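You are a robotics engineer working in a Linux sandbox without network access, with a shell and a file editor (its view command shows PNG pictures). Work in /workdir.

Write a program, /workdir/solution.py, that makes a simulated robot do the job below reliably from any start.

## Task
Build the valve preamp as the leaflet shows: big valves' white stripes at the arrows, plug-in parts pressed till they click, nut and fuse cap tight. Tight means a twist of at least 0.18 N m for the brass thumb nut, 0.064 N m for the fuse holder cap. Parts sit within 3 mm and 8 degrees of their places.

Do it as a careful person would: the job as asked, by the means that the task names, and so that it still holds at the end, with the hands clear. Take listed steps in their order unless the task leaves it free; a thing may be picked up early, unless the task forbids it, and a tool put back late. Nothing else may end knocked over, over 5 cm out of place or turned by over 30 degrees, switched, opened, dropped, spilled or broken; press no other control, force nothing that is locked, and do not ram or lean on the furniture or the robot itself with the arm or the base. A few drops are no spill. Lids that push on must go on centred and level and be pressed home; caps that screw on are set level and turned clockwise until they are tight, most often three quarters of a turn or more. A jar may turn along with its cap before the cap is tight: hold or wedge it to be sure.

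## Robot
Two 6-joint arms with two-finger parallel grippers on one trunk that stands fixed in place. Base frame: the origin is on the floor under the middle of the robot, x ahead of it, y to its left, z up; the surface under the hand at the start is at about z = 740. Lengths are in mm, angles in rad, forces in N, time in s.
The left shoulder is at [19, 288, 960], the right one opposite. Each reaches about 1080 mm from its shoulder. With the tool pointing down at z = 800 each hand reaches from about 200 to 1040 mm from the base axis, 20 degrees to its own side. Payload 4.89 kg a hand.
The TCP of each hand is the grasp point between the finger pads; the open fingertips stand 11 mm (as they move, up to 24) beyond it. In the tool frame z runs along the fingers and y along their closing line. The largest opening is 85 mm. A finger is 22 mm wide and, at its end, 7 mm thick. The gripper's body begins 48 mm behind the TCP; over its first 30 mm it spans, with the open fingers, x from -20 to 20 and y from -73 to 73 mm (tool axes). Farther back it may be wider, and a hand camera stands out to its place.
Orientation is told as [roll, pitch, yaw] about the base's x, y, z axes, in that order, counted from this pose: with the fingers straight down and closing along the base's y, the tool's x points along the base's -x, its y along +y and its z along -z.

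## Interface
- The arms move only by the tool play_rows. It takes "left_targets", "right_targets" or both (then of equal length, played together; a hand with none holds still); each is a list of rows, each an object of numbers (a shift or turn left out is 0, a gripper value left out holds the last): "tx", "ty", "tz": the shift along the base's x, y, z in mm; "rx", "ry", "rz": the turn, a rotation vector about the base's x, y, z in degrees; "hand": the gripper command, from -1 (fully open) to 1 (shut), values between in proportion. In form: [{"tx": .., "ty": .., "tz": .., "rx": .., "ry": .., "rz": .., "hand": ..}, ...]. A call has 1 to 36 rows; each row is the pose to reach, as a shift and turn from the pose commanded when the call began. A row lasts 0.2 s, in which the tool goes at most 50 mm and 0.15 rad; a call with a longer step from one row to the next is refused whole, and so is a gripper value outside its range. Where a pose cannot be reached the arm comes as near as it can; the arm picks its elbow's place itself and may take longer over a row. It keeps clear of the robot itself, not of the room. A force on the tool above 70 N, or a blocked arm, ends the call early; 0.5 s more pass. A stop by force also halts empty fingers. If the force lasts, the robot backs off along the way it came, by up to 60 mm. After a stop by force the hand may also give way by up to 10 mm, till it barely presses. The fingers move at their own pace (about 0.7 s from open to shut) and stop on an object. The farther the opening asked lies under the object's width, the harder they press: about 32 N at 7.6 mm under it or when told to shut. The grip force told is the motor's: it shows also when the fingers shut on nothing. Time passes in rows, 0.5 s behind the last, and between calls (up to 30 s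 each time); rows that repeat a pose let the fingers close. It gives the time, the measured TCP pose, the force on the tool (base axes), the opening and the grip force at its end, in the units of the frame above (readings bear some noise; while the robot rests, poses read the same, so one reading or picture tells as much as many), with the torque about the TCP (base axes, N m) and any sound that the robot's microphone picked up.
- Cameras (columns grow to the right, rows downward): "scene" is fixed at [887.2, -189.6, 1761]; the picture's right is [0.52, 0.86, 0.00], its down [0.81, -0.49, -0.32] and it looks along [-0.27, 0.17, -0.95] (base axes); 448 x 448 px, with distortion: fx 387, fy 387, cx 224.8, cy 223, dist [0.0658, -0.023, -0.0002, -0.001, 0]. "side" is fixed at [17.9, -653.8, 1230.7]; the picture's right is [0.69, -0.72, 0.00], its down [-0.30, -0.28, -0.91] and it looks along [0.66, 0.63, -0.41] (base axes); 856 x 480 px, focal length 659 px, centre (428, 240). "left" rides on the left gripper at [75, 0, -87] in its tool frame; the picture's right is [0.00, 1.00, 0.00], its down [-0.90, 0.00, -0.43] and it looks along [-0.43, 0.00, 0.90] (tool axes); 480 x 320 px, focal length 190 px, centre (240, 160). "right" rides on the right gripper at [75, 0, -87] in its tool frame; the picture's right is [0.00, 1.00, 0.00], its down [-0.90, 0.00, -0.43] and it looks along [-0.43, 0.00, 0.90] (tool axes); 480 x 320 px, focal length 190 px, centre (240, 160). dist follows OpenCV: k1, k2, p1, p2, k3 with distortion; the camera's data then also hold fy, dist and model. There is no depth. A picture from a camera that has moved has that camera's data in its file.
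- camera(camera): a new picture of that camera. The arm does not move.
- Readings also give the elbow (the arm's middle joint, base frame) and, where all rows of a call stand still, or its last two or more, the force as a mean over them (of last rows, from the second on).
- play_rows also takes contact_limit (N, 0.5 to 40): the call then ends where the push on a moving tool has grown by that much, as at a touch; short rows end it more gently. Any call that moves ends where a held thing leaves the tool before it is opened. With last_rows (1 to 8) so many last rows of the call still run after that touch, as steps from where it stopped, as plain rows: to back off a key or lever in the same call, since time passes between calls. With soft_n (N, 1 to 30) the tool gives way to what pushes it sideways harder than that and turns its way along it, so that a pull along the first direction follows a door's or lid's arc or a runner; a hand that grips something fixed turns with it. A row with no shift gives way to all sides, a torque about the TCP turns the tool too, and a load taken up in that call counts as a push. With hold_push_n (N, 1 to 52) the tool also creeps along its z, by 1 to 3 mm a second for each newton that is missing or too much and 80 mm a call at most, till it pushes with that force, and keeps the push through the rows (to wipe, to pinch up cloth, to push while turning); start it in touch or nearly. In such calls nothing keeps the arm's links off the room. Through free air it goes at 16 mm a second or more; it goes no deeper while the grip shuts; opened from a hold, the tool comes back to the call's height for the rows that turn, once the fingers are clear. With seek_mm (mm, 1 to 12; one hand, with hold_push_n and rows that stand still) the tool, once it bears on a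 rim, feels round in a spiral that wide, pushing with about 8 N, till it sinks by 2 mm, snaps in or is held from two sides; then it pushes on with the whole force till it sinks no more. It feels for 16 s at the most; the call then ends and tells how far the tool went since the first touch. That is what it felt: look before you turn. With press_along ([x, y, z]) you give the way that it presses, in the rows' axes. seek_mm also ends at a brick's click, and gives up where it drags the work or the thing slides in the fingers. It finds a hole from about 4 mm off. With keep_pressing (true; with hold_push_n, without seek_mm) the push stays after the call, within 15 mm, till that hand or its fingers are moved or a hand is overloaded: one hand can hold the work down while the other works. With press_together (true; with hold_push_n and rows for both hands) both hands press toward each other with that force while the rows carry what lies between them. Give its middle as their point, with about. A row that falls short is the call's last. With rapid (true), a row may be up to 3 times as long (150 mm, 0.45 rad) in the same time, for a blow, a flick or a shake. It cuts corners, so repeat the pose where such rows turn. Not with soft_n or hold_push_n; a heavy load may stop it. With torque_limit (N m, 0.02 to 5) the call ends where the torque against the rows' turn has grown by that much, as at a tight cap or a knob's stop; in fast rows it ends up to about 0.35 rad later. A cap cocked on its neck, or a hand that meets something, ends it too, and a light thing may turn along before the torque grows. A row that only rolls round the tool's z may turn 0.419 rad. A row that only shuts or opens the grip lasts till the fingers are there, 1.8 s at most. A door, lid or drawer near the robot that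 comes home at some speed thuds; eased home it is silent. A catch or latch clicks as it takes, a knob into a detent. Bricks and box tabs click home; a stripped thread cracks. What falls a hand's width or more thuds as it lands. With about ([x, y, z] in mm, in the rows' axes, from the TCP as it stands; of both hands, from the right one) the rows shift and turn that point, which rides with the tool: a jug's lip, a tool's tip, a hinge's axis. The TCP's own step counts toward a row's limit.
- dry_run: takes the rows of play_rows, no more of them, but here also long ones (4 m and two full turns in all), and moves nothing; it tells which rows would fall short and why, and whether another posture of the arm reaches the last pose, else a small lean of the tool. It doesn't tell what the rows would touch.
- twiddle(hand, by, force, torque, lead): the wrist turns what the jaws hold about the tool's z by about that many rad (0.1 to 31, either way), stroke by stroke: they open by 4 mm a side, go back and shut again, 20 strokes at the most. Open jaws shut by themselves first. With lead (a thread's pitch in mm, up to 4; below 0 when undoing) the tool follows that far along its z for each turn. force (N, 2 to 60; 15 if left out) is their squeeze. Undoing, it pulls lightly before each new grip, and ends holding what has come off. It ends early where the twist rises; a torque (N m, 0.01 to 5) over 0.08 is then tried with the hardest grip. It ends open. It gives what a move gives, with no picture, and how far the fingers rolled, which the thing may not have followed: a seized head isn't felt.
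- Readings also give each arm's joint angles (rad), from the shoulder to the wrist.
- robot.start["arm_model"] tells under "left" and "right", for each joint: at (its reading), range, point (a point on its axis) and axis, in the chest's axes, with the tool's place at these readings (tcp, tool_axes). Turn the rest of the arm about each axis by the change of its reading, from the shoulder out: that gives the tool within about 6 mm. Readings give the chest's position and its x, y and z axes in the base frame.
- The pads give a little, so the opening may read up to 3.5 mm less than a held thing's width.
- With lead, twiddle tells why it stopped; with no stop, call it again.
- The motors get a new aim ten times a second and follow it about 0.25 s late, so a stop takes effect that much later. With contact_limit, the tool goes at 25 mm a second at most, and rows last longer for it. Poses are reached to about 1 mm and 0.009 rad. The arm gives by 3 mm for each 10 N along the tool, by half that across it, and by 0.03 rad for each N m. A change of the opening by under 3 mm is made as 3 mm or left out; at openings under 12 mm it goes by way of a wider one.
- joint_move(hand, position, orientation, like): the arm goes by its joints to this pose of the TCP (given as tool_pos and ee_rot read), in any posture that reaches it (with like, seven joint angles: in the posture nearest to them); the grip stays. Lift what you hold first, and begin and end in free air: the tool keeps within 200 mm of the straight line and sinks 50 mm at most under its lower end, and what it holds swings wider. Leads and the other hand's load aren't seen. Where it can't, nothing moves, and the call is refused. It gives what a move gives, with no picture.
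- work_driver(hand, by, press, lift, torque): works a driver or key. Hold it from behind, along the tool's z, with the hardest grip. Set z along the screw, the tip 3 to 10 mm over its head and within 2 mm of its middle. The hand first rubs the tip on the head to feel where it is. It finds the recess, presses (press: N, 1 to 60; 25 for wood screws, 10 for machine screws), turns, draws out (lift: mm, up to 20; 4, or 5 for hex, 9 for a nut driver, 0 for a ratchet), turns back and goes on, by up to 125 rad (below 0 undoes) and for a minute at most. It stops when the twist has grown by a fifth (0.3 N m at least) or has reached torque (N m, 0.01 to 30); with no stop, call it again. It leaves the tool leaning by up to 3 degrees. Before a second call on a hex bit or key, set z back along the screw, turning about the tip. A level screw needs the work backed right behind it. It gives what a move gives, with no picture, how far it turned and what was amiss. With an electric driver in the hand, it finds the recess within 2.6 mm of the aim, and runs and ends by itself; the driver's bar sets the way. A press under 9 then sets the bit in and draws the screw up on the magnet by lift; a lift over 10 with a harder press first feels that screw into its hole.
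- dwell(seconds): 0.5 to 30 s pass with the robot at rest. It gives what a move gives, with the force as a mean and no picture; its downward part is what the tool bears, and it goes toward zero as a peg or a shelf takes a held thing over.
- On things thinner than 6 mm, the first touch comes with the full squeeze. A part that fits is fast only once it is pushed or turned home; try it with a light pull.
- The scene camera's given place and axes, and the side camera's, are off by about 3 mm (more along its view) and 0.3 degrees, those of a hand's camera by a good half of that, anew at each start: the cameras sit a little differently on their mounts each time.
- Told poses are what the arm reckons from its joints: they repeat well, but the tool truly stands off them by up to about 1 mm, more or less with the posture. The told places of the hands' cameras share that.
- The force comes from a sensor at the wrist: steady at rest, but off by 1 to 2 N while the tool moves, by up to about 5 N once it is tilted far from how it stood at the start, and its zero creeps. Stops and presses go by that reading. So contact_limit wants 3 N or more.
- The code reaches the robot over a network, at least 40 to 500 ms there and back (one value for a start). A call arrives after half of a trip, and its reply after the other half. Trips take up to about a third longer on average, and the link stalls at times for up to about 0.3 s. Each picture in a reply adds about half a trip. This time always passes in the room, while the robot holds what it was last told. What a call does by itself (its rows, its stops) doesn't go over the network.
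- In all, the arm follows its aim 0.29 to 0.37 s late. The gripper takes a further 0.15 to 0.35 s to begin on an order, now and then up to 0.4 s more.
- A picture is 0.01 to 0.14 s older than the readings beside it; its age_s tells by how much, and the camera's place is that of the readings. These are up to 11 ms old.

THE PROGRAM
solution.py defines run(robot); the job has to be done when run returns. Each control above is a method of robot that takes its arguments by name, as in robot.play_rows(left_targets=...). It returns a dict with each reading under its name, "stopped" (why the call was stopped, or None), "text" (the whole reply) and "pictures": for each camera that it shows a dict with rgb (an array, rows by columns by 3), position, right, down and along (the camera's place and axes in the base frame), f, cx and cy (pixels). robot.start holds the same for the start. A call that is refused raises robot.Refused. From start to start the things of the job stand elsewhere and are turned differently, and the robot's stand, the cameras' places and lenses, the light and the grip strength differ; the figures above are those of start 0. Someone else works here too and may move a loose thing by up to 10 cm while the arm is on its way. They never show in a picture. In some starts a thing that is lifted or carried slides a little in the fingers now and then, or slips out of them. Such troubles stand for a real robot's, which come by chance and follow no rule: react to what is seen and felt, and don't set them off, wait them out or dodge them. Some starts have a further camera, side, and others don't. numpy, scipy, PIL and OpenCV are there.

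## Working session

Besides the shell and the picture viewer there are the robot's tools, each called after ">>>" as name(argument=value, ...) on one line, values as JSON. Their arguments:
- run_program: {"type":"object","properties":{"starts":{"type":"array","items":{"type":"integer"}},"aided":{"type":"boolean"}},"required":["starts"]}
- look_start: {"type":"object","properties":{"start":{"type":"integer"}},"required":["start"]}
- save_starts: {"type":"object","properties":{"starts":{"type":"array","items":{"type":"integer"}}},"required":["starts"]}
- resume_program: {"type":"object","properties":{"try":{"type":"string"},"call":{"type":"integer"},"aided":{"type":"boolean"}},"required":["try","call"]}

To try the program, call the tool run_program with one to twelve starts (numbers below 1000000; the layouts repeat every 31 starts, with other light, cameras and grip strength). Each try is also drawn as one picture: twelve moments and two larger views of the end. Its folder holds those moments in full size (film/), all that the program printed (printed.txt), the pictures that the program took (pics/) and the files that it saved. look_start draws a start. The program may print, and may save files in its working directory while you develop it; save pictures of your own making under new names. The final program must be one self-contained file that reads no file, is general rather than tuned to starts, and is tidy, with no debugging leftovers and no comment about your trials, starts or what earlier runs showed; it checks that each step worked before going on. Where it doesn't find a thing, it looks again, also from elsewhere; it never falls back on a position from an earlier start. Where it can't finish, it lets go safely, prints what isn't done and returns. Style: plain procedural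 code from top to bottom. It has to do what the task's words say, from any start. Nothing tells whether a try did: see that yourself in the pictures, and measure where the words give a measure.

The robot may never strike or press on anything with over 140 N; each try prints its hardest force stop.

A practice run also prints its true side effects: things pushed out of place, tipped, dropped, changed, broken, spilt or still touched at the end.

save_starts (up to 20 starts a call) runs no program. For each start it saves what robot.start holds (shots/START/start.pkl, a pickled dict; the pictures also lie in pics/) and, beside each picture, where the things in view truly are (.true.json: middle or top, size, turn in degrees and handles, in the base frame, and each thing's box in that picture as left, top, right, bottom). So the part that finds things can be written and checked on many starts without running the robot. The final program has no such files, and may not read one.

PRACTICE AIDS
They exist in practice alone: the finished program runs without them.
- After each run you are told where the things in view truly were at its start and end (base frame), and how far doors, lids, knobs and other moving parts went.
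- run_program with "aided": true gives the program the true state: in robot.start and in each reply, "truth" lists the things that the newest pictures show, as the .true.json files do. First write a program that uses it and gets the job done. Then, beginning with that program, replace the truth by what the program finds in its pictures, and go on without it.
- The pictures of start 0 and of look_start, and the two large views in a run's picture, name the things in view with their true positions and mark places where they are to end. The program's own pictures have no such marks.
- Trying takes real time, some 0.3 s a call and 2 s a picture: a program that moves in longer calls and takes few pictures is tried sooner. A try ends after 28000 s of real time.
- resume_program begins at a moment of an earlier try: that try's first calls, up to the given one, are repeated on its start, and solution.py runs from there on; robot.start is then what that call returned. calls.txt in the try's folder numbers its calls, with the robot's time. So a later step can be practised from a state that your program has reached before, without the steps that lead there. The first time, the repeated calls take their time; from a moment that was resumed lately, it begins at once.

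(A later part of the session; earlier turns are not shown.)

```bash
cd /workdir; cat src/70_taking.py src/75_in_hand.py
```

```text
# ---------------------------------------------------------------- keeping track of the loose parts

def hand_for(point):
    return "left" if point[1] > 0 else "right"


def look_at_table(hand):
    view = look(hand)
    weigh_colours(view)
    return view


def look_from(hand, spots, side, lowest):
    """Pictures from over these spots, each from as low as there is room."""
    park(OTHER[hand])
    cloud, blocks, views = obstacles(), gripper_blocks(FULL_OPENING), []
    for spot in spots:
        poses = [looking_pose(hand, spot, side, lowest + rise) for rise in (0, 25, 55, 90, 140, 210)]
        travel(hand, *next((pose for pose in poses if room_for(*pose, blocks, cloud) > 25), poses[-1]), FULL_OPENING)
        views.append(look_at_table(hand))
    return views


def look_around(hand, part):
    """Three close pictures of a part: from two opposite sides, which are its ends if it lies, and from between them."""
    lying = part.axis[2] < 0.8
    along = unit(part.axis * [1, 1, 0]) if lying else heading(cell.mat[3] + np.pi / 2)
    side = np.cross(along, UP)
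    side, reach = side * np.sign(side @ tool_pose(hand)[1][:, 0] + 1e-6), 90 + lying * LENGTH[part.kind] / 3
    spots = [part.middle + ahead * along + aside * side for ahead, aside in ((-reach, 20), (reach, 20), (0, 95))]
    return look_from(hand, spots, side, 830 if lying else 850)


def loose_parts(kind):
    return [part for part in cell.loose if part.kind == kind and not part.missed]


def known_parts():
    return [part for part in cell.loose if not part.missed] + seated_parts() + [held_part(hand) for hand in cell.held]


def update_parts(views, point=None):
    """Check the loose parts around a point against new pictures, and look for those that are no longer where they were."""
    for i, part in enumerate(cell.loose):
        if not part.missed and (point is None or norm(part.middle - point) < 110):
            fit = settle(part, views, 2, 0.08)
            if fit.score > SURE:
                cell.loose[i] = fit
            else:
                part.missed = True
                cell.lost.append(part.middle)
    for part in find_parts(views, known_parts(), point):
        stale = [old for old in cell.loose if old.missed and old.kind == part.kind]
        forget(min(stale, key=lambda old: norm(old.middle - part.middle), default=None))
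        cell.loose.append(part)


def forget(part):
    cell.loose = [other for other in cell.loose if other is not part]


def search_for(kind):
    """Look around each place where a part was lost and then, if there is none of this kind, all over the table."""
    while cell.lost:
        point = np.r_[cell.lost.pop()[:2], MAT_Z]
        if len(known_parts()) < sum(COUNTS.values()):
            views = look_from(hand_for(point), point + RING[::2] * 120, heading(cell.mat[3]), 890)
            others = list(cell.lost)
            update_parts(views, point)
            cell.lost = others
    for height in (945, 1000):
        if not loose_parts(kind):
            for hand in HANDS:
                park(hand)
            views = survey_views(height)
            for view in views:
                weigh_colours(view)
            update_parts(views)
    if not loose_parts(kind):
        raise Trouble(f"the {kind} was not found")


# ---------------------------------------------------------------- taking a part and putting it down

# For a grip from the top: the part's width and how far the fingertips may reach down it.
# For a grip from the side, which leaves the top free for the other hand: heights over the foot, with the widths there.
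GRIPS = dict(pad=(56, (5, 3), ()), transformer=(56.5, (22, 17), ((4, 57),)), disc=(50, (9, 6), ()), nut=(25, (11, 8), ((-3, 25),)),
             fuse=(6.3, (10,), ((7, 6.3),)), cap=(22, (15, 11), ((-1, 22),)), rectifier=(32, (22,), ((21.5, 30.5), (65, 42))),
             output=(28.2, (26, 20), ((21.5, 30.5), (44, 28.2))), capacitor=(24.4, (18, 13), ((10, 24.4), (3, 24.4))),
             small=(20.8, (24, 19), ((18, 20.8), (13, 20.8))), shield=(28.5, (20, 14), ((24, 28.5), (10, 28.5))),
             knob=(29, (13, 9), ((-4, 29),)))


def grip_at(part, height, rot, width, inset, gap, cost):
    """A grip with the part's axis, at this height, so far in from the fingertips; the open fingers leave this gap."""
    position = along_part(part, height) - rot[:, 2] * (fingertip(width) - inset)
    return SimpleNamespace(position=position, rot=rot, width=width, opening=min(width + 2 * gap, FULL_OPENING), gap=gap, cost=cost)


def top_grips(part, slants, reference=(1, 0, 0), count=24):
    width, depths, _ = GRIPS[part.kind]
    for angle, slant, (rank, depth), gap in product(np.arange(count) * 2 * np.pi / count, slants, enumerate(depths), (7, 4.5, 3)):
        rot = frame(-part.axis, reference) @ turn(UP * angle) @ turn([0, slant, 0])
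        yield grip_at(part, LENGTH[part.kind] - depth + 4, rot, width, 4, gap, 1.2 * rank + 7 * abs(slant))


def side_grips(part, places):
    for roll, slant, way, (rank, (height, width)), inset, gap in product(
            np.radians([0, -12, 12, -25, 25, -38, 38]), np.radians([0, -12, 12, -25, -38]), (-1, 1), enumerate(places), (9, 4.5), (7, 4.5, 3)):
        across = turn(part.axis * roll) @ frame(part.axis, -UP)[:, 0]
        rot = frame(across * np.cos(slant) - part.axis * np.sin(slant), way * part.axis)
        yield grip_at(part, height, rot, width, min(inset, width / 2 - 0.5), gap, 3 + 0.7 * rank + 4 * abs(slant) + 0.8 * (inset < 9))


def any_places(kind):
    """Heights and widths for side grips all along a part, from its middle outward; they serve only to move it."""
    heights = LENGTH[kind] * np.array([0.5, 0.65, 0.35, 0.8, 0.2, 0.95, 0.05])
    return [(height, 2 * max(radius_at(kind, height + rise) for rise in range(-9, 10))) for height in heights]


def rate_grips(grips, cloud):
    """The grips from best to worst, by the room that they leave the fingers."""
    blocks = lru_cache(maxsize=None)(gripper_blocks)
    for grip in grips:
        grip.room = min(room_for(grip.position, grip.rot, blocks(grip.opening), cloud), grip.gap)
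        grip.merit = 1.5 * min(grip.room, 3.5) + 0.5 * grip.room - grip.cost
    return sorted(grips, key=lambda grip: -grip.merit)


def backed_off(position, rot, distance):
    return position - rot[:, 2] * distance, rot


def plan_grip(part, places):
    """The best grip on a loose part that one of the arms can take, by the top or at these places on its side."""
    grips = list(top_grips(part, np.radians([0, -12, 12, -24, 24, -35, 35]))) if part.axis[2] > 0.4 else []
    grips += list(side_grips(part, places)) if part.axis[2] < 0.8 else []
    grips = [grip for grip in grips if grip.rot[2, 2] < -0.68]
    for grip in grips:
        grip.cost += 3 * np.arccos(min(1, -grip.rot[2, 2])) + 0.1 * (grip.rot[:, 0] @ unit(part.middle * [1, 1, 0]))
        grip.cost += sum(2.5 for old in cell.failed if norm(old.position - grip.position) < 6 and abs(old.rot[:, 1] @ grip.rot[:, 1]) > 0.98)
    cloud, refused = obstacles(part), []
    for grip in rate_grips(grips, cloud[norm(cloud - part.middle) < 380]):
        for hand in (hand_for(part.middle), OTHER[hand_for(part.middle)]):
            poses = [backed_off(grip.position, grip.rot, 60), (grip.position, grip.rot)]
            like_refused = any(hand == other and norm(rot[:, 2] - grip.rot[:, 2]) < 0.05 and rot[:, 0] @ grip.rot[:, 0] > 0.5
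                               for other, rot in refused)
            if not like_refused and all(arm_fits(hand, *pose, cloud) for pose in poses):
                park(OTHER[hand])
                if can_reach(hand, poses):
                    grip.hand = hand
                    return grip
                refused.append((hand, grip.rot))
    raise Trouble(f"the {part.kind} is out of reach")


def force_along(hand):
    return -np.dot(cell.reading[hand + "_wrist_force"], tool_pose(hand)[1][:, 2])


def relax(hand):
    """Draw back until the tool barely presses."""
    if force_along(hand) > 3:
        shift_by(hand, -0.3 * (force_along(hand) - 1) * tool_pose(hand)[1][:, 2])


def feel_towards(hand, goal, limit):
    """Go slowly to a point, or as far as the first touch; tell by how much the tool stays short of it."""
    for _ in range(3):
        before = tool_pose(hand)[0]
        if not shift_by(hand, goal - before, contact_limit=limit) or heard("snap") or norm(tool_pose(hand)[0] - before) < 1:
            break
    return (goal - tool_pose(hand)[0]) @ tool_pose(hand)[1][:, 2]


def heard(sound):
    return any(sound in line for line in cell.reading["text"].split("\n") if line.startswith("heard"))


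def close_on(hand, part, grip):
    """Go straight in from where the hand stands, feeling for anything in the way, and shut the fingers on the part."""
    short = feel_towards(hand, grip.position, 6)
    if short < 4:
        relax(hand)
        set_grip(hand, 0)
    if short >= 4 or abs(opening_of(hand) - grip.width) > 4.5:
        cell.failed.append(grip)
        set_grip(hand, grip.opening)
        shift_by(hand, -50 * grip.rot[:, 2])
        raise Trouble(f"the {part.kind} was not gripped")
    position, rot = tool_pose(hand)
    held = moved(part, rot.T, -rot.T @ position)
    cell.held[hand] = changed(held, middle=held.middle * [1, 0, 1], axis=unit(held.axis * [1, 0, 1]), width=opening_of(hand), stripe=None)


def look_closely(part):
    """The part as close pictures show it now."""
    update_parts(look_around(hand_for(part.middle), part), part.middle)
    fresh = min(loose_parts(part.kind), key=lambda other: norm(other.middle - part.middle), default=None)
    if fresh is None or norm(fresh.middle - part.middle) > 25:
        raise Trouble(f"the {part.kind} has moved")
    return fresh


def take(part, grip):
    """Take a part with this grip, unless a last picture from just before it shows that it has gone."""
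    hand = grip.hand
    reach = max((part_surface(part) - grip.position) @ -grip.rot[:, 2]) + fingertip(grip.opening)
    travel(hand, *backed_off(grip.position, grip.rot, reach + 22), grip.opening)
    views = [look_at_table(hand)]
    fit = refine(part, views, [1.5, 1.5, 0.5], 0.02)
    part.doubted = not part.doubted and (rate_fit(fit, views) < 0.5 or norm(fit.middle - part.middle) > 4)
    if part.doubted:
        raise Trouble(f"the {part.kind} may have moved")
    close_on(hand, part, grip)
    forget(part)
    shift_by(hand, 60 * UP, 12)
    return hand


def pick_up(kind):
    """Take the freest part of this kind so that it can be fitted; one that is hemmed in is first moved into the open."""
    search_for(kind)
    part = look_closely(max(loose_parts(kind), key=lambda part: 5 * part.axis[2] + min(
        cKDTree(obstacles(part)).query(part_surface(part))[0].min(), 12)))
    grip = plan_grip(part, GRIPS[kind][2])
    if grip.room < 1 and part.axis[2] < 0.8:
        other = plan_grip(part, any_places(kind))
        if other.room > grip.room + 1:
            part = look_closely(put_down(take(part, other)))
            grip = plan_grip(part, GRIPS[kind][2])
    return take(part, grip)


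def held_by_top(hand):
    return cell.held[hand].axis[2] < -0.7


def put_down(hand):
    """Set what a hand holds on a free spot of the mat: upright if it is held by the top, else lying."""
    park(OTHER[hand])
    part, cloud, upright = cell.held[hand], obstacles(), held_by_top(hand)
    spots = placed(cell.mat, lattice(np.arange(-360, 361, 15), np.arange(-105, 106, 15), [0]).reshape(-1, 3))
    merits = np.minimum(cKDTree(cloud[:, :2]).query(spots[:, :2])[0], LENGTH[part.kind] / 2 + 20) - 0.04 * norm(spots - tool_pose(hand)[0])
    merits -= 100 * ((ground_height(spots) > MAT_Z) | (norm(spots[:, :2]) < 350))
    blocks, choices = gripper_blocks(part.width + 14) + [block_of(part)], []
    for spot, way in product(spots[np.argsort(-merits)[:40:3]], RING):
        rot = frame(UP, way) @ frame(part.axis, (1, 0, 0)).T if upright else frame(way, -UP) @ frame(part.axis, UP).T
        position = spot + UP * (LENGTH[part.kind] / 2 if upright else RADIUS[part.kind]) - rot @ part.middle
        choices.append((room_for(position + 6 * UP, rot, blocks, cloud) + rot[:, 0] @ tool_pose(hand)[1][:, 0], position, rot))
    for _, position, rot in sorted(choices, key=lambda choice: -choice[0]):
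        if arm_fits(hand, position, rot, cloud) and can_reach(hand, [(position + 30 * UP, rot), (position, rot)]):
            travel(hand, position + 30 * UP, rot)
            feel_towards(hand, position - 8 * UP, 4)
            cell.loose.append(held_part(hand))
            let_go(hand, part.width + 14, 60)
            return cell.loose[-1]
    raise Trouble(f"no free spot for the {part.kind} is within reach")


def let_go(hand, opening, distance):
    relax(hand)
    del cell.held[hand]
    set_grip(hand, opening)
    shift_by(hand, -distance * tool_pose(hand)[1][:, 2])


def may_roll_off(part):
    ends = local(cell.mat, part.middle + np.outer((-70, 70), unit(np.cross(part.axis, UP))))
    return part.axis[2] < 0.3 and not ((ends > TABLE[0] - 4) & (ends < TABLE[2]))[:, :2].all()


def secure_parts():
    """Move into the middle of the mat what lies where it could roll off the table."""
    for part in [part for part in cell.loose if not part.missed and may_roll_off(part)][:1]:
        part = look_closely(part)
        put_down(take(part, plan_grip(part, any_places(part.kind))))
        secure_parts()


# ---------------------------------------------------------------- a part in the hand

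KEYED = ("rectifier", "output")


def slanting(hand):
    """The direction of a hand's fingers when the two hands meet."""
    return unit([0, -OUTWARD[hand], -1])


def meeting_point():
    """A place over the front of the mat where the two hands can meet, just clear of what stands there."""
    point = np.clip(placed(cell.mat, [0, -90, 0]), (470, -100, 0), (620, 100, 2000))
    cloud = obstacles()
    return np.r_[point[:2], cloud[norm(cloud[:, :2] - point[:2]) < 130, 2].max(initial=830) + 100]


def carried_along(view, before, after):
    """The view as it would be had the camera gone along with a tool from one pose to another."""
    rot = after[1] @ before[1].T
    return dict(view, eye=after[0] + rot @ (view["eye"] - before[0]), axes=view["axes"] @ rot.T)


def refit_held(hand, views, spread):
    """Fit the held part to pictures of it. The pads keep it midway between them, so it is loose only in their plane."""
    part, rot = held_part(hand), tool_pose(hand)[1]
    starts = [changed(part, middle=part.middle + rot @ [x, 0, z] * spread) for x, z in ((0, 0), (1, 0), (-1, 0), (0, 1), (0, -1))]
    return max((refine(start, views, [spread, 0.4, spread], [0.04 * spread, 0.01], (4, 2.5, 1.5, 1, 0.7), rot) for start in starts),
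               key=lambda fit: fit.found - 0.004 * norm(fit.middle - part.middle))


def hold_as(hand, part):
    position, rot = tool_pose(hand)
    cell.held[hand] = moved(part, rot.T, -rot.T @ position)


def stripe_of(part, views):
    """The direction from a big valve's axis to the white stripe on its base."""
    angles, axes = np.radians(np.arange(360)), frame(part.axis)
    outward = np.array([heading(angle) for angle in angles]) @ axes.T
    points = np.array([along_part(part, height) + 15.4 * outward for height in np.linspace(14, 29, 8)])
    total, weight = np.zeros((2, 360))
    for view in views:
        colours = sample(view["image"], project(view, points)).min(2)
        facing = np.maximum((unit(view["eye"] - points[4]) * outward).sum(1) - 0.3, 0)
        bright = np.log(np.median(colours, 0) + 15)
        band = np.mean([np.roll(bright, k) for k in range(-7, 8)], 0)
        total += facing * (band - np.maximum(np.roll(band, 19), np.roll(band, -19)))
        weight += facing
    contrast = total / (weight + 0.1)
    near = (contrast.argmax() + np.arange(-8, 9)) % 360
    return unit(np.maximum(contrast[near] - 0.6 * contrast.max(), 0) @ outward[near]), contrast.max()


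def show(hand):
    """Turn the held part before the other hand's camera to see how it sits in the fingers."""
    watcher, part, point = OTHER[hand], cell.held[hand], meeting_point()
    way, towards = slanting(hand), slanting(watcher)
    position = point - way * part.middle[2]
    rots = [frame(way, towards) @ turn(UP * angle) for angle in np.radians([45, 135, 225, 315])]
    rots = sorted((rot for rot in rots if inverse(hand, position, rot)[1]), key=lambda rot: inverse(hand, position, rot)[0][5])
    if abs(joints_of(hand)[5] - inverse(hand, position, rots[0])[0][5]) > np.pi:
        rots.reverse()
    station = point - towards * (norm(part_surface(part)[:, :2]).max() + 35), frame(towards, way)
    if norm(tool_pose(watcher)[0] - point) < 330:
        move({watcher: backed_off(*station, 100)}, FULL_OPENING)
    travel(hand, position, rots[0])
    travel(watcher, *backed_off(*station, 100), FULL_OPENING)
    move({watcher: station})
    shots = []
    for rot in rots:
        move({hand: (position, rot)})
        view = look(watcher)
        hide_fingers(view, hand)
        shots.append((dict(view, foreign=True), tool_pose(hand)))
    views = [carried_along(view, pose, tool_pose(hand)) for view, pose in shots]
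    move({watcher: backed_off(*station, 100)})
    fit = refit_held(hand, views, 3)
    if fit.found < 0.3:
        fit = max(fit, refit_held(hand, views, 8), key=lambda fit: fit.found)
    if fit.found < 0.18:
        raise Trouble(f"the {part.kind} could not be made out in the fingers")
    views = [dict(shifted(view, fit.slack), free=np.ones_like(view["free"])) for view in views]
    if part.kind in ENDS and part.kind != "small" and not held_by_top(hand):
        fit = right_way_round(fit, views)
    if part.kind in KEYED and held_by_top(hand):
        stripe, contrast = stripe_of(fit, views)
        if contrast < 0.25:
            raise Trouble(f"the stripe of the {part.kind} was not seen")
        fit.stripe = stripe @ tool_pose(hand)[1]
    hold_as(hand, fit)


def hand_over(giver):
    """Let the other hand take a part, held from the side, by its top; gives that hand."""
    taker, point, held = OTHER[giver], meeting_point(), cell.held[giver]
    rot = frame(-slanting(taker), slanting(giver)) @ frame(held.axis, UP).T
    move({giver: (point - rot @ held.middle, rot)}, pace=0.7)
    position, rot = tool_pose(giver)
    part = held_part(giver)
    cloud = np.concatenate([block_surface(block, 3) for block in gripper_blocks(opening_of(giver))[:-1]]) @ rot.T + position
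    grips = list(top_grips(part, [0], slanting(giver), 4))
    for grip in grips:
        grip.cost += 1 - grip.rot[:, 0] @ tool_pose(taker)[1][:, 0]
    grip = next((grip for grip in rate_grips(grips, cloud) if grip.room > -1 and inverse(taker, grip.position, grip.rot)[1]), None)
    if grip is None:
        put_down(giver)
        raise Trouble(f"the top of the {part.kind} was not free for the other hand")
    move({taker: backed_off(grip.position, grip.rot, 110)}, grip.opening)
    move({taker: backed_off(grip.position, grip.rot, 35)})
    close_on(taker, part, grip)
    let_go(giver, held.width + 14, 110)
    return taker
```

```bash
cd /workdir; cat src/80_fitting.py src/90_job.py; cat dev/hook.py dev/wrap.py dev/off.py dev/rep.py dev/ed.py
```

```text
# ---------------------------------------------------------------- putting a part in its place

PLUG_IN = ("rectifier", "output", "capacitor", "small", "knob", "shield")
TALL = ("fuse", "rectifier", "output", "capacitor", "small", "shield")
TIGHT = dict(nut=0.3, cap=0.09)


def relocate_chassis(view):
    """Fit the chassis to a picture taken over it, leaving out what the parts cover; if it has gone, find it anew."""
    view = dict(view, free=view["free"].copy())
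    for part in seated_parts() + [held_part(hand) for hand in cell.held]:
        paint(view["free"], view, rings_of(part, 2), 0)
    pose, found = fit_edges(lambda x: [(view, *edges_at(CHASSIS_EDGES, x))], cell.chassis, (2, 2, 0.05, 0.01), (3, 2, 1.5, 1, 0.7))
    if found < 0.25:
        calibrate(OTHER[view["hand"]], (950, 1000))
        raise Trouble("the chassis has moved")
    cell.chassis = pose


def pose_over(hand, site, height, yaw):
    """The tool's pose that holds its part upright with the foot this high over a site, turned to this yaw."""
    part = cell.held[hand]
    rot = frame(UP, heading(yaw)) @ frame(part.axis, (1, 0, 0) if part.stripe is None else part.stripe).T
    return placed(cell.chassis, [*SITES[site], height]) - rot @ along_part(part, 0), rot


def choose_yaw(hand, site):
    """The yaw at which to seat the held part: a big valve's stripe has to face the arrow, any other wants room."""
    part, cloud = cell.held[hand], obstacles()
    if part.stripe is None:
        yaws, costs = cell.chassis[3] + np.arange(24) * np.pi / 12, np.zeros(24)
    else:
        yaws, costs = cell.chassis[3] - np.pi / 2 + np.array([0, 0.25, -0.25]), np.array([0, 20, 20])
    poses = [pose_over(hand, site, SEATING[part.kind][0] + 6, yaw) for yaw in yaws]
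    blocks = gripper_blocks(part.width + 12)
    merits = [min(room_for(*pose, blocks, cloud), 12) - 0.3 * abs(inverse(hand, *pose)[0][5]) for pose in poses] - costs
    for i in np.argsort(-merits):
        if arm_fits(hand, *poses[i], cloud):
            return yaws[i]
    raise Trouble(f"the place of the {part.kind} is out of reach")


def foot_height(hand):
    return along_part(held_part(hand), 0)[2] - DECK_Z


def lower(hand, height):
    """Lower the held part until its foot is at this height or bears on something; tell whether it clicked."""
    feel_towards(hand, tool_pose(hand)[0] + UP * (height - foot_height(hand)), 4)
    return heard("snap")


def push(hand, force, rows, **options):
    play({hand: [as_row()] * rows}, hold_push_n=force, press_along=[0, 0, -1], **options)
    return heard("snap")


def bring_to_site(hand, site):
    """Hold the part a little over the rim of its site, as judged from a picture of both; gives the yaw."""
    kind = cell.held[hand].kind
    park(OTHER[hand])
    yaw = choose_yaw(hand, site)
    travel(hand, *pose_over(hand, site, SEATING[kind][1] + 30, yaw))
    view = look(hand)
    relocate_chassis(view)
    if kind not in TALL:
        fit = refit_held(hand, [view], 1.5)
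        if fit.found > 0.18:
            hold_as(hand, fit)
    align(hand, *pose_over(hand, site, SEATING[kind][1] + 10, yaw))
    return yaw


def regrip(hand, angle):
    """Leave the part standing in its socket and take it anew with the wrist turned by this angle."""
    part, stripe = held_part(hand), tool_pose(hand)[1] @ cell.held[hand].stripe
    rot = frame(-UP, turn(UP * angle) @ tool_pose(hand)[1][:, 0])
    grip = grip_at(part, LENGTH[part.kind] - GRIPS[part.kind][1][0] + 4, rot, part.width, 4, 6, 0)
    cell.loose.append(part)
    let_go(hand, grip.opening, 40)
    move({hand: backed_off(grip.position, rot, 40)})
    close_on(hand, part, grip)
    forget(part)
    cell.held[hand].stripe = stripe @ tool_pose(hand)[1]


def seat(hand, site):
    """Lower the held part into its site, feeling for the way in where it bears on the rim, and press it home."""
    kind = cell.held[hand].kind
    goal = dict(nut=48, cap=15).get(kind, SEATING[kind][0])
    yaw = bring_to_site(hand, site)
    clicked = lower(hand, goal - 1)
    for _ in range(2):
        if not clicked and foot_height(hand) > goal + 4.5:
            clicked = push(hand, 9, 5, seek_mm=4) or lower(hand, goal - 1)
    inside = foot_height(hand) < goal + (7 if kind in PLUG_IN else 4.5)
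    if inside and cell.held[hand].stripe is not None and abs(wrap(yaw - cell.chassis[3] + np.pi / 2)) > 0.1:
        regrip(hand, -OUTWARD[hand] * np.sign(joints_of(hand)[5]) * np.pi / 3)
        move({hand: pose_over(hand, site, foot_height(hand) + 1, cell.chassis[3] - np.pi / 2)}, pace=0.3)
    for force in (24, 28, 32):
        if kind in PLUG_IN and inside and not clicked:
            clicked = push(hand, force, 9)
    if not (clicked if kind in PLUG_IN else inside):
        shift_by(hand, UP * (SEATING[kind][1] + 30 - foot_height(hand)), 10)
        raise Trouble(f"the {kind} did not go home")
    let_go(hand, cell.held[hand].width + 12, 25 + LENGTH[kind] - cell.held[hand].middle[2])
    cell.seated.append((kind, site))


def roll(hand, angle, step, **options):
    """Turn the tool clockwise about its own axis."""
    count, axis = int(np.ceil(abs(angle) / step)), tool_pose(hand)[1][:, 2]
    return play({hand: [as_row(rotation=axis * angle * (i + 1) / count) for i in range(count)]}, **options)


def take_upright(hand, kind, site, height):
    """Stand the open fingers round a nut or a cap on its thread, with the wrist wound back for a long stroke."""
    width, depths, _ = GRIPS[kind]
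    position = placed(cell.chassis, [*SITES[site], height + LENGTH[kind] - depths[0] + fingertip(width)])
    joints = inverse(hand, position, TOOL_DOWN)[0]
    rot = frame(-UP, forward(hand, np.r_[joints[:5], 2.7 * OUTWARD[hand]])[1][:, 0])
    travel(hand, position + 45 * UP, rot, width + 12)
    relocate_chassis(look(hand))
    position[:2] = placed(cell.chassis, [*SITES[site], 0])[:2]
    align(hand, position + 20 * UP, rot)
    feel_towards(hand, position, 5)


def tighten_nut(hand):
    """Run the nut down in long strokes, then turn it slowly until it takes the twist."""
    width, near_end = GRIPS["nut"][0], False
    take_upright(hand, "nut", "bolt", 48)
    position, rot = tool_pose(hand)
    for _ in range(24):
        idle = cell.reading[hand + "_torque"][2]
        set_grip(hand, 0)
        if abs(opening_of(hand) - width) > 3:
            return False
        if not near_end:
            near_end = roll(hand, 5.2, 0.4, hold_push_n=3, torque_limit=0.12)
        elif not roll(hand, 1.3, 0.04, torque_limit=TIGHT["nut"]):
            near_end = False
        elif abs(cell.reading[hand + "_torque"][2] - idle) > 0.19:
            return True
        position[2] = max(tool_pose(hand)[0][2], DECK_Z + SEATING["nut"][0] + fingertip(width) + 2)
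        set_grip(hand, width + 11)
        move({hand: (position, rot)})
    return False


def tighten_cap(hand):
    take_upright(hand, "cap", "fuse", 15)
    for _ in range(3):
        cell.reading = cell.robot.twiddle(hand=hand, by=14, force=15, torque=TIGHT["cap"], lead=1.0)
        if cell.reading["stopped"] and "rose to the torque" in cell.reading["stopped"]:
            return True
    return False


def tighten(hand, kind):
    park(OTHER[hand])
    tight = tighten_nut(hand) if kind == "nut" else tighten_cap(hand)
    set_grip(hand, GRIPS[kind][0] + 14)
    shift_by(hand, 50 * UP)
    if not tight:
        raise Trouble(f"the {kind} did not come tight")


def sits_in_place(part, views):
    fit = refine(part, views, [1.5, 1.5, 1.5], 0.01)
    return fit.found > 0.2 and norm(fit.middle - part.middle) < 3


def check_seated(hand, kind, site):
    """See that a part sits in its place; if it shows elsewhere instead, it is loose again."""
    part = seated_part(kind, site)
    if not sits_in_place(part, [look(hand)]):
        views = look_around(hand, part)
        if not sits_in_place(part, views):
            cell.seated.remove((kind, site))
            strays = [stray for stray in find_parts(views, known_parts(), part.middle) if stray.kind == kind]
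            if strays and norm(strays[0].middle - part.middle) > 5:
                cell.loose.append(strays[0])
                raise Trouble(f"the {kind} did not stay in its place")
            cell.seated.append((kind, site))


def stripe_error(hand, kind, site):
    """How far a seated big valve's stripe is turned from its arrow, as seen from the front."""
    part, front = seated_part(kind, site), heading(cell.chassis[3] - np.pi / 2)
    views = look_from(hand, [part.middle + 125 * front], front, 880)
    stripe, contrast = stripe_of(refine(part, views, [1, 1, 1], 0.005), views)
    return np.arctan2(np.cross(front, stripe)[2], front @ stripe) * (contrast > 0.25)


def install(kind, site, again):
    """Bring a part to its site and fasten it there, going on from where an earlier attempt was broken off."""
    hand = hand_for(seated_part(kind, site).middle)
    if (kind, site) not in cell.seated:
        hand = next(iter(cell.held), None) or pick_up(kind)
        if not held_by_top(hand):
            show(hand)
            hand = hand_over(hand)
        if kind in TALL or again:
            show(hand)
        seat(hand, site)
    if kind in TIGHT:
        tighten(hand, kind)
    check_seated(hand, kind, site)
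    if kind in KEYED:
        stripe_error(hand, kind, site)


# ---------------------------------------------------------------- the job

STEPS = [("pad", "bolt"), ("transformer", "bolt"), ("disc", "bolt"), ("nut", "bolt"), ("fuse", "fuse"), ("cap", "fuse"),
         ("rectifier", "rect"), ("output", "out1"), ("output", "out2"), ("capacitor", "filter1"), ("capacitor", "filter2"),
         ("small", "input1"), ("small", "input2"), ("knob", "gain"), ("shield", "input1"), ("shield", "input2")]


def take_stock():
    """Find the bench, the leaflet and all the parts."""
    find_bench()
    park("right")
    views = survey_views(915)
    fit_mat(views)
    measure_grey(views)
    find_leaflet(views)
    for view in views:
        weigh_colours(view)
    update_parts(views)


def draw_back():
    """Open the empty hands a little and take them out of the way, and lift the one that holds a part."""
    if len(cell.held) == 2:
        giver = next(hand for hand in HANDS if not held_by_top(hand))
        let_go(giver, opening_of(giver) + 14, 110)
    for hand in sorted(HANDS, key=lambda hand: hand in cell.held):
        if hand in cell.held:
            shift_by(hand, UP * max(960 - tool_pose(hand)[0][2], 1))
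        else:
            if cell.reading[hand + "_gripper_force"] > 3:
                set_grip(hand, opening_of(hand) + 12)
            if norm(tool_pose("left")[0] - tool_pose("right")[0]) < 200:
                shift_by(hand, -100 * tool_pose(hand)[1][:, 2])
            park(hand)


def free_hands():
    draw_back()
    for hand in list(cell.held):
        put_down(hand)


def persist(work, attempts):
    """Try a piece of work until it is done; every third attempt begins with empty hands. Tell whether it got done."""
    for attempt in range(attempts):
        try:
            if attempt:
                draw_back() if attempt % 3 else free_hands()
            work(attempt > 0)
            return True
        except (Trouble, cell.robot.Refused) as trouble:
            print(trouble)
    return False


def run(robot):
    vars(cell).update(robot=robot, reading=robot.start, arms=robot.start["arm_model"], dice=np.random.default_rng(1),
                      mount={hand: np.zeros(6) for hand in HANDS}, grey={}, loose=[], seated=[], held={}, lost=[], failed=[])
    undone = list(STEPS)
    if persist(lambda again: take_stock(), 2):
        persist(lambda again: (free_hands() if again else None, secure_parts()), 4)
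        while undone and persist(lambda again: install(*undone[0], again), 8):
            undone.pop(0)
    persist(lambda again: (free_hands(), draw_back()), 3)
    print("not done: " + ", ".join(f"{kind} at {site}" for kind, site in undone) if undone else "the preamp is built")


import pickle as _pk, os as _os, time as _time, traceback as _tb
def log(*a):
    with open('log.txt','a') as f: print(*a,file=f)
class Spy:
    def __init__(s,robot): s.r=robot; s.start=robot.start; s.Refused=robot.Refused; s.n=0; s.truth={}; s.t0=_time.time(); s.pics=0; s.save=True
    def __getattr__(s,name):
        def call(**kw):
            import sys
            who=[f.name for f in _tb.extract_stack()[:-1] if f.name not in('play','<module>','<lambda>','<listcomp>','<dictcomp>')][-3:]
            r=getattr(s.r,name)(**kw); s.n+=1
            if r.get('truth') is not None: s.last_truth=r['truth']
            if name=='camera':
                if s.save: _pk.dump(dict(pictures=r['pictures'],truth=r.get('truth'),read={k:v for k,v in cell.reading.items() if k not in('pictures','truth')},mount=dict(cell.mount),who=who),open('v%04d.pkl'%s.n,'wb'))
                log(s.n,'camera',kw['camera'],'/'.join(who)); return r
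            extra=[l for l in r['text'].split('\n') if not l.startswith(('left_','right_','t:','chest','left joints','right joints','taken','stops so','stopped in'))]
            opts={k:v for k,v in kw.items() if not k.endswith('_targets') and k!='rapid'}
            log(s.n,name if name!='play_rows' else '','/'.join(who),opts or '','t',r.get('t'),'real',round(_time.time()-s.t0),('STOP '+r['stopped'].split(';')[0]) if r.get('stopped') else '',extra or '')
            if 't' in r:
                for h in HANDS:
                    if h+'_targets' in kw or kw.get('hand')==h: log('     ',h[0],r[h+'_tool_pos'],r[h+'_ee_rot'],'F',r[h+'_wrist_force'],'T',r[h+'_torque'],'w',r[h+'_gripper_width'],r[h+'_gripper_force'])
            return r
        return call


# ---- dev wrappers: log estimates against the truth, snapshot state for resume
np.set_printoptions(precision=1,suppress=True,linewidth=200)
NAMES={'rubber transformer pad':'pad','ring transformer':'transformer','steel clamp disc':'disc','brass thumb nut':'nut','cartridge fuse':'fuse','fuse holder cap':'cap','rectifier valve':'rectifier','output valve':'output','filter capacitor':'capacitor','small input valve':'small','valve shield':'shield','large gain knob':'knob'}
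def _truth(part):
    T=[t for t in getattr(cell.robot,'last_truth',None) or [] if NAMES.get(t['name'])==part.kind]
    return min(T,key=lambda t:norm(t['centre']-part.middle),default=None)
def _cmp(part,rot=None):
    t=_truth(part); s='est %s tilt %.1f'%(part.middle,np.degrees(np.arccos(np.clip(part.axis[2],-1,1))))
    if t:
        e=part.middle-t['centre']; s+=' true %s tilt %s yaw %s err %s'%(t['centre'],t['tilt'],t['yaw'],e)
        if rot is not None: s+=' errtool %s'%(e@rot)
    return s
def _state(tag):
    for h,p in cell.held.items():
        q=held_part(h); s=''
        if p.stripe is not None:
            d=tool_pose(h)[1]@p.stripe; s=' estyaw %.1f chassis %.1f'%(np.degrees(wrap(np.arctan2(d[1],d[0])+np.pi/2)),np.degrees(wrap(cell.chassis[3])))
        log('#',tag,h,p.kind,'intool',p.middle,(p.axis*57.3),'foot %.1f'%foot_height(h),_cmp(q,tool_pose(h)[1])+s)
def _wrap(name,before=None,after=None):
    f=globals()[name]
    def g(*a,**k):
        if before: before(*a,**k)
        try: r=f(*a,**k)
        except Trouble as e:
            if not hasattr(e,'told'): log('#! TROUBLE in',name,e); e.told=True
            raise
        if after: after(r,*a,**k)
        return r
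    globals()[name]=g
def _snap(kind,site,again):
    log('#### install',kind,site,'call',cell.robot.n,'t',cell.reading.get('t'))
    _pk.dump({k:v for k,v in vars(cell).items() if k not in('robot','reading')},open('cell%04d.pkl'%cell.robot.n,'wb'))
_wrap('install',_snap,lambda r,kind,site,again:log('# done',kind,site,_cmp(seated_part(kind,site))))
for _n in 'close_on take show hand_over bring_to_site lower push regrip'.split(): _wrap(_n,None,lambda r,*a,_n=_n,**k:_state(_n+' '+str(r if _n in('lower','push') else '')))
_wrap('plan_grip',None,lambda g,part,pl:log('# grip',part.kind,g.hand,'room %.1f gap %s lean %.0f'%(g.room,g.gap,np.degrees(np.arccos(-g.rot[2,2]))),'score %.2f ev %.2f'%(part.score,part.evidence),_cmp(part)))
_wrap('refit_held',None,lambda r,*a:log('# refit found %.2f'%r.found))
_wrap('stripe_of',None,lambda r,*a:log('# stripe contrast %.2f'%r[1]))
_fe=fit_edges
def fit_edges(*a,**k):
    r=_fe(*a,**k); cell.last_found=r[1]; return r
_wrap('relocate_chassis',None,lambda r,*a:log('# chassis %.2f'%cell.last_found,cell.chassis[:3],'%.2f'%np.degrees(cell.chassis[3])))
_wrap('sits_in_place',None,lambda r,*a:log('# sits',r))
_wrap('stripe_error',None,lambda r,*a:log('# stripe_error %.1f'%np.degrees(r)))
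_wrap('put_down',None,lambda r,*a:log('# put_down',_cmp(r)))
_wrap('right_way_round',None,lambda r,p,v:v[0].get('foreign') and log('# way round %.2f -> %.2f flipped'%(p.evidence,r.evidence),r.axis@p.axis<0))
_wrap('update_parts',None,lambda r,*a:log('# loose',len(cell.loose),'missed',[p.kind for p in cell.loose if p.missed]))
_wrap('take_stock',None,lambda r:_pk.dump(dict(chassis=cell.chassis,mat=cell.mat,mount=cell.mount),open('bench.pkl','wb')))
_ts=take_stock
def take_stock():
    import fcntl
    while True:
        for i in range(7):
            f=open('/workdir/tmp/slot%d'%i,'w')
            try: fcntl.flock(f,fcntl.LOCK_EX|fcntl.LOCK_NB)
            except OSError: f.close(); continue
            try: return _ts()
            finally: f.close()
        __import__('select').select([],[],[],3)
_run=run
def run(robot):
    _pk.dump(robot.start,open('start.pkl','wb'))
    try: _run(Spy(robot))
    except BaseException:
        log('#! CRASH',_tb.format_exc()); print(_tb.format_exc()[-400:])
    log('#### end t',cell.reading.get('t'))
import sys,pickle,json,time,glob,os; sys.path.insert(0,'/workdir/dev')
os.system('python3 /workdir/build.py')
import sol; from sol import *
def boot(start):
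    cell.robot=SimpleNamespace(start=start); cell.reading=start; cell.arms=start['arm_model']; cell.mount={h:np.zeros(6) for h in HANDS}; cell.grey={}; cell.dice=np.random.default_rng(1); cell.held={}; cell.lost=[]; cell.failed=[]; cell.seated=[]; cell.loose=[]
def truth0(s):
    out={}
    for f in glob.glob('/workdir/shots/%d/pics/*.true.json'%s):
        for t in json.load(open(f))['things']: out[(t['name'],tuple(t['centre']))]=t
    return list(out.values())
def save(name,im): cv2.imwrite('/workdir/tmp/'+name,np.clip(im,0,255).astype(np.uint8)[...,::-1] if im.ndim==3 else np.clip(im,0,255).astype(np.uint8))
def tile(ims,cols):
    ims=list(ims)
    while len(ims)%cols: ims.append(ims[0]*0)
    return np.vstack([np.hstack(ims[i:i+cols]) for i in range(0,len(ims),cols)])
NAMES={'rubber transformer pad':'pad','ring transformer':'transformer','steel clamp disc':'disc','brass thumb nut':'nut','cartridge fuse':'fuse','fuse holder cap':'cap','rectifier valve':'rectifier','output valve':'output','filter capacitor':'capacitor','small input valve':'small','valve shield':'shield','large gain knob':'knob'}
def sdirs(): return sorted([d for d in glob.glob('/workdir/runs/01[01]*') if os.path.exists(d+'/bench.pkl')],key=lambda d:int(d.split('start')[-1]))
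def load_view(f):
    d=pickle.load(open(f,'rb')); cell.reading=d['read']; h=list(d['pictures'])[0]; v=make_view(d['pictures'][h],h); v['truth']=d['truth']; return v
def load_run(d):
    boot(pickle.load(open(d+'/start.pkl','rb'))); b=pickle.load(open(d+'/bench.pkl','rb')); cell.mount=b['mount']; cell.chassis=b['chassis']; cell.mat=b['mat']
    return [load_view(f) for f in sorted(glob.glob(d+'/v*.pkl'))[:42]]
def raw_truth(V):
    out=[]
    for v in V:
        for t in v['truth'] or []:
            if t['name'] in NAMES:
                out=[o for o in out if not(o['name']==t['name'] and norm(np.subtract(o['centre'],t['centre']))<15)]+[t]
    return out
def crop(v,p,parts=(),size=130,px=200,colours=None):
    c=project(v,p); s=px/(size*v['focal']/((p-v['eye'])@v['axes'][2])); M=np.array([[s,0,px/2-s*c[0]],[0,s,px/2-s*c[1]]])
    im=cv2.warpAffine(v['image'].astype(np.float32),M,(px,px),flags=cv2.INTER_CUBIC); im=(np.clip(im,0,255)/255)**.75*255
    for k,q in enumerate(parts):
        for u in (project(v,outline(q,v['eye'])[0])-c)*s+px/2: cv2.circle(im,(int(round(u[0])),int(round(u[1]))),1,(colours or [(0,255,0)]*99)[k],-1)
    return im
def load_cell(d,n):
    boot(pickle.load(open('/workdir/runs/%s/start.pkl'%d,'rb'))); vars(cell).update(pickle.load(open('/workdir/runs/%s/cell%04d.pkl'%(d,n),'rb')))
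def V(d,*ns): return [load_view('/workdir/runs/%s/v%04d.pkl'%(d,n)) for n in ns]
np.set_printoptions(precision=2,suppress=True,linewidth=170)
# rep.py NNN : compact report of a batch
import sys,glob,re
for d in sorted(glob.glob('/workdir/runs/%s_*'%sys.argv[1])):
    try: L=open(d+'/log.txt').read().split('\n')
    except OSError: continue
    out=[]; step=''; st=[]; ch=[]; rf=[]
    for i,l in enumerate(L):
        if l.startswith('#### install'): step=l.split()[3]+':'+l.split()[2][:5]
        m=re.match(r'(\d+) ',l)
        if m: n=m.group(1)
        if l.startswith('#!'): out.append('%s@%s %s'%(step,n,l[14:]))
        if re.search('heard: (?!snap)',l): out.append('%s@%s %s'%(step,n,re.search('heard: [^\']*',l).group(0)))
        if l.startswith('# sits False') or l.startswith('# put_down') or l.startswith('# regrip') or 'flipped True' in l: out.append('%s@%s %s'%(step,n,l[2:14]))
        if 'STOP' in l and not re.search('as much as was asked|torque grew|rose to the torque|sank and bears',l): out.append('%s@%s %s'%(step,n,l[l.index('STOP'):][:130]))
        if 'out of reach' in l and 'dry_run' not in l and not l.startswith('#'): out.append('%s@%s short:%s'%(step,n,l.split()[1]))
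        if l.startswith('# stripe_error'): st.append(l.split()[-1])
        if l.startswith('# done') and step[-5:] in('recti','outpu') and 'yaw' in l: st[-1]+='/%d'%((float(re.search(r'yaw (\S+)',l).group(1))-cy+180)%360-180)
        if l.startswith('# chassis'): cy=float(l.split()[-1]); ch.append(float(l.split()[2]))
        if l.startswith('# refit'): rf.append(float(l.split()[-1]))
    print(d.split('start')[-1],'L%d'%(int(d.split('start')[-1])%31),[l for l in L if l.startswith('#### end')][-1:],'stripe',' '.join(st),'minfound chassis',min(ch,default=0),'refit',min(rf,default=0))
    last=None
    for o in out:
        if re.sub(r'@\d+','',o)!=last: print('    ',o)
        last=re.sub(r'@\d+','',o)
def sub(f,a,b,n=1):
    p='/workdir/src/'+[x for x in __import__('os').listdir('/workdir/src') if x.startswith(str(f))][0]; s=open(p).read()
    assert s.count(a)>=1 and (n==0 or s.count(a)==n),(f,s.count(a),a[:60]); open(p,'w').write(s.replace(a,b))
def fn(f,name,text):
    import re
    p='/workdir/src/'+[x for x in __import__('os').listdir('/workdir/src') if x.startswith(str(f))][0]; s=open(p).read()
    m=re.search(r'^def %s\(.*?(?=^\n\n\S|\Z)'%name,s,re.S|re.M); assert m,name
    t=text.strip('\n')+'\n' if text else ''
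    open(p,'w').write(s[:m.start()]+t+s[m.end():] if text else s[:m.start()-2]+s[m.end():])
```

```bash
cd /workdir; grep -n '' runs/014_start107/log.txt | awk -F: '{ $1=""; print }' | sed -n '/^ #### install fuse/,/^ #### install cap /p' | grep -v 'camera\|^ *[lr] \[' | cut -c1-230 | grep '#\|STOP\|close_on' | head -70
```

```text
 #### install fuse fuse call 229 t 364.0
 # loose 12 missed []
 # grip fuse right room -1.9 gap 7 lean 0 score 0.93 ev 0.00 est [ 671.9 -215.1  765. ] tilt 0.0 true [411.0, 187.0, 765.0] tilt 0 yaw -91.0 err [ 260.9 -402.1    0. ]
 #! TROUBLE in take the fuse may have moved
 #### install fuse fuse call 242 t 382.9
 # loose 12 missed []
 # grip fuse right room -2.9 gap 4.5 lean 18 score 1.11 ev 0.00 est [ 673.9 -212.9  761.7] tilt 18.0 true [411.0, 187.0, 765.0] tilt 0 yaw -91.0 err [ 262.9 -399.9   -3.3]
 252  close_on/feel_towards/shift_by {'contact_limit'  6} t 395.0 real 776 STOP stopped in row 2 (right hand)  the force on the tool changed by as much as was asked 
 253  close_on/feel_towards/shift_by {'contact_limit'  6} t 396.1 real 779 STOP stopped in row 1 (right hand)  the force on the tool changed by as much as was asked 
 254  g/close_on/set_grip  t 397.0 real 782  
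 255  g/close_on/shift_by  t 398.4 real 785  
 #! TROUBLE in close_on the fuse was not gripped
 #### install fuse fuse call 257 t 402.4
 # loose 12 missed []
 # grip fuse right room -2.8 gap 4.5 lean 25 score 0.89 ev 0.00 est [ 671.  -212.6  759.2] tilt 25.3 true [411.0, 187.0, 765.0] tilt 0 yaw -91.0 err [ 260.  -399.6   -5.8]
 267  close_on/feel_towards/shift_by {'contact_limit'  6} t 413.7 real 804 STOP stopped in row 2 (right hand)  the force on the tool changed by as much as was asked 
 268  close_on/feel_towards/shift_by {'contact_limit'  6} t 414.8 real 808 STOP stopped in row 1 (right hand)  the force on the tool changed by as much as was asked 
 269  close_on/feel_towards/shift_by {'contact_limit'  6} t 415.9 real 811 STOP stopped in row 1 (right hand)  the force on the tool changed by as much as was asked 
 270  g/close_on/set_grip  t 416.9 real 813  
 271  g/close_on/shift_by  t 418.3 real 816  
 #! TROUBLE in close_on the fuse was not gripped
 #### install fuse fuse call 273 t 422.2
 # loose 12 missed []
 # grip fuse right room -3.3 gap 7 lean 39 score 0.89 ev 0.00 est [ 669.8 -216.6  757.9] tilt 38.5 true [411.0, 187.0, 765.0] tilt 0 yaw -91.0 err [ 258.8 -403.6   -7.1]
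 # grip fuse right room -3.3 gap 7 lean 39 score 0.89 ev 0.00 est [ 669.8 -216.6  757.9] tilt 38.5 true [411.0, 187.0, 765.0] tilt 0 yaw -91.0 err [ 258.8 -403.6   -7.1]
 #! TROUBLE in take the fuse may have moved
 #### install fuse fuse call 285 t 439.4
 # loose 12 missed ['fuse']
 #! TROUBLE in install the fuse has moved
 #### install fuse fuse call 293 t 450.5
 # loose 12 missed ['fuse']
 # loose 12 missed []
 # loose 12 missed []
 # grip fuse left room 7.0 gap 7 lean 0 score 1.30 ev 0.00 est [410.  187.9 765. ] tilt 0.0 true [411.0, 187.0, 765.0] tilt 0 yaw -91.0 err [-1.   0.9  0. ]
 375  close_on/feel_towards/shift_by {'contact_limit'  6} t 528.9 real 1008  
 376  g/close_on/set_grip  t 530.7 real 1011  
 # close_on  left fuse intool [-0.2 -0.  29.6] [  0.1   0.  -57.3] foot -48.0 est [410. 188. 765.] tilt 0.0 true [410.0, 188.0, 765.0] tilt 1 yaw -90.0 err [ 0. -0.  0.] errtool [ 0. -0.  0.]
 # take  left fuse intool [-0.2 -0.  29.6] [  0.1   0.  -57.3] foot 12.9 est [409.3 188.  825.9] tilt 0.0 true [410.0, 188.0, 826.0] tilt 1 yaw -90.0 err [-0.7 -0.  -0.1] errtool [0.6 0.3 0.1]
 # refit found 0.63
 # show  left fuse intool [ 0.7 -0.2 29.3] [  0.2   0.1 -57.3] foot 121.5 est [469.7  97.5 929.9] tilt 44.6 true [470.0, 97.0, 930.0] tilt 44 yaw 109.0 err [-0.3  0.5 -0.1] errtool [ 0.1 -0.5 -0.3]
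 # chassis 0.86 [549.   97.1 797.1] -90.70
 # bring_to_site  left fuse intool [ 0.7 -0.2 29.3] [  0.2   0.1 -57.3] foot 29.2 est [510.4 217.6 842.2] tilt 0.3 true [511.0, 218.0, 842.0] tilt 0 yaw -136.0 err [-0.6 -0.4  0.2] errtool [ 0.5 -0.5 -0.2]
 394  lower/feel_towards/shift_by {'contact_limit'  4} t 558.8 real 1067 STOP stopped in row 2 (left hand)  the force on the tool changed by as much as was asked 
 395  lower/feel_towards/shift_by {'contact_limit'  4} t 559.9 real 1071 STOP stopped in row 1 (left hand)  the force on the tool changed by as much as was asked 
 # lower False left fuse intool [ 0.7 -0.2 29.3] [  0.2   0.1 -57.3] foot 18.3 est [510.1 217.  831.3] tilt 0.3 true [511.0, 217.0, 831.0] tilt 0 yaw -136.0 err [-0.9  0.   0.3] errtool [ 0.9 -0.2 -0.3]
 396  seat/g/push {'hold_push_n'  9, 'press_along'  [0, 0, -1], 'seek_mm'  4} t 568.6 real 1102 STOP stopped in row 5 (left hand)  it sank and bears again, or is held from two sides ['the left tool went since the first touch  [0.8
 # push False left fuse intool [ 0.7 -0.2 29.3] [  0.2   0.1 -57.3] foot 0.3 est [510.5 215.7 813.3] tilt 0.8 true [511.0, 216.0, 813.0] tilt 3 yaw -137.0 err [-0.5 -0.3  0.3] errtool [ 0.4 -0.4 -0.3]
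 # lower False left fuse intool [ 0.7 -0.2 29.3] [  0.2   0.1 -57.3] foot 0.3 est [510.5 215.7 813.3] tilt 0.8 true [511.0, 216.0, 813.0] tilt 3 yaw -137.0 err [-0.5 -0.3  0.3] errtool [ 0.4 -0.4 -0.3]
 # sits True
 # done fuse fuse est [510.4 217.6 813.1] tilt 0.0 true [511.0, 217.0, 813.0] tilt 0 yaw -137.0 err [-0.6  0.6  0.1]
 #### install cap fuse call 400 t 572.0
```

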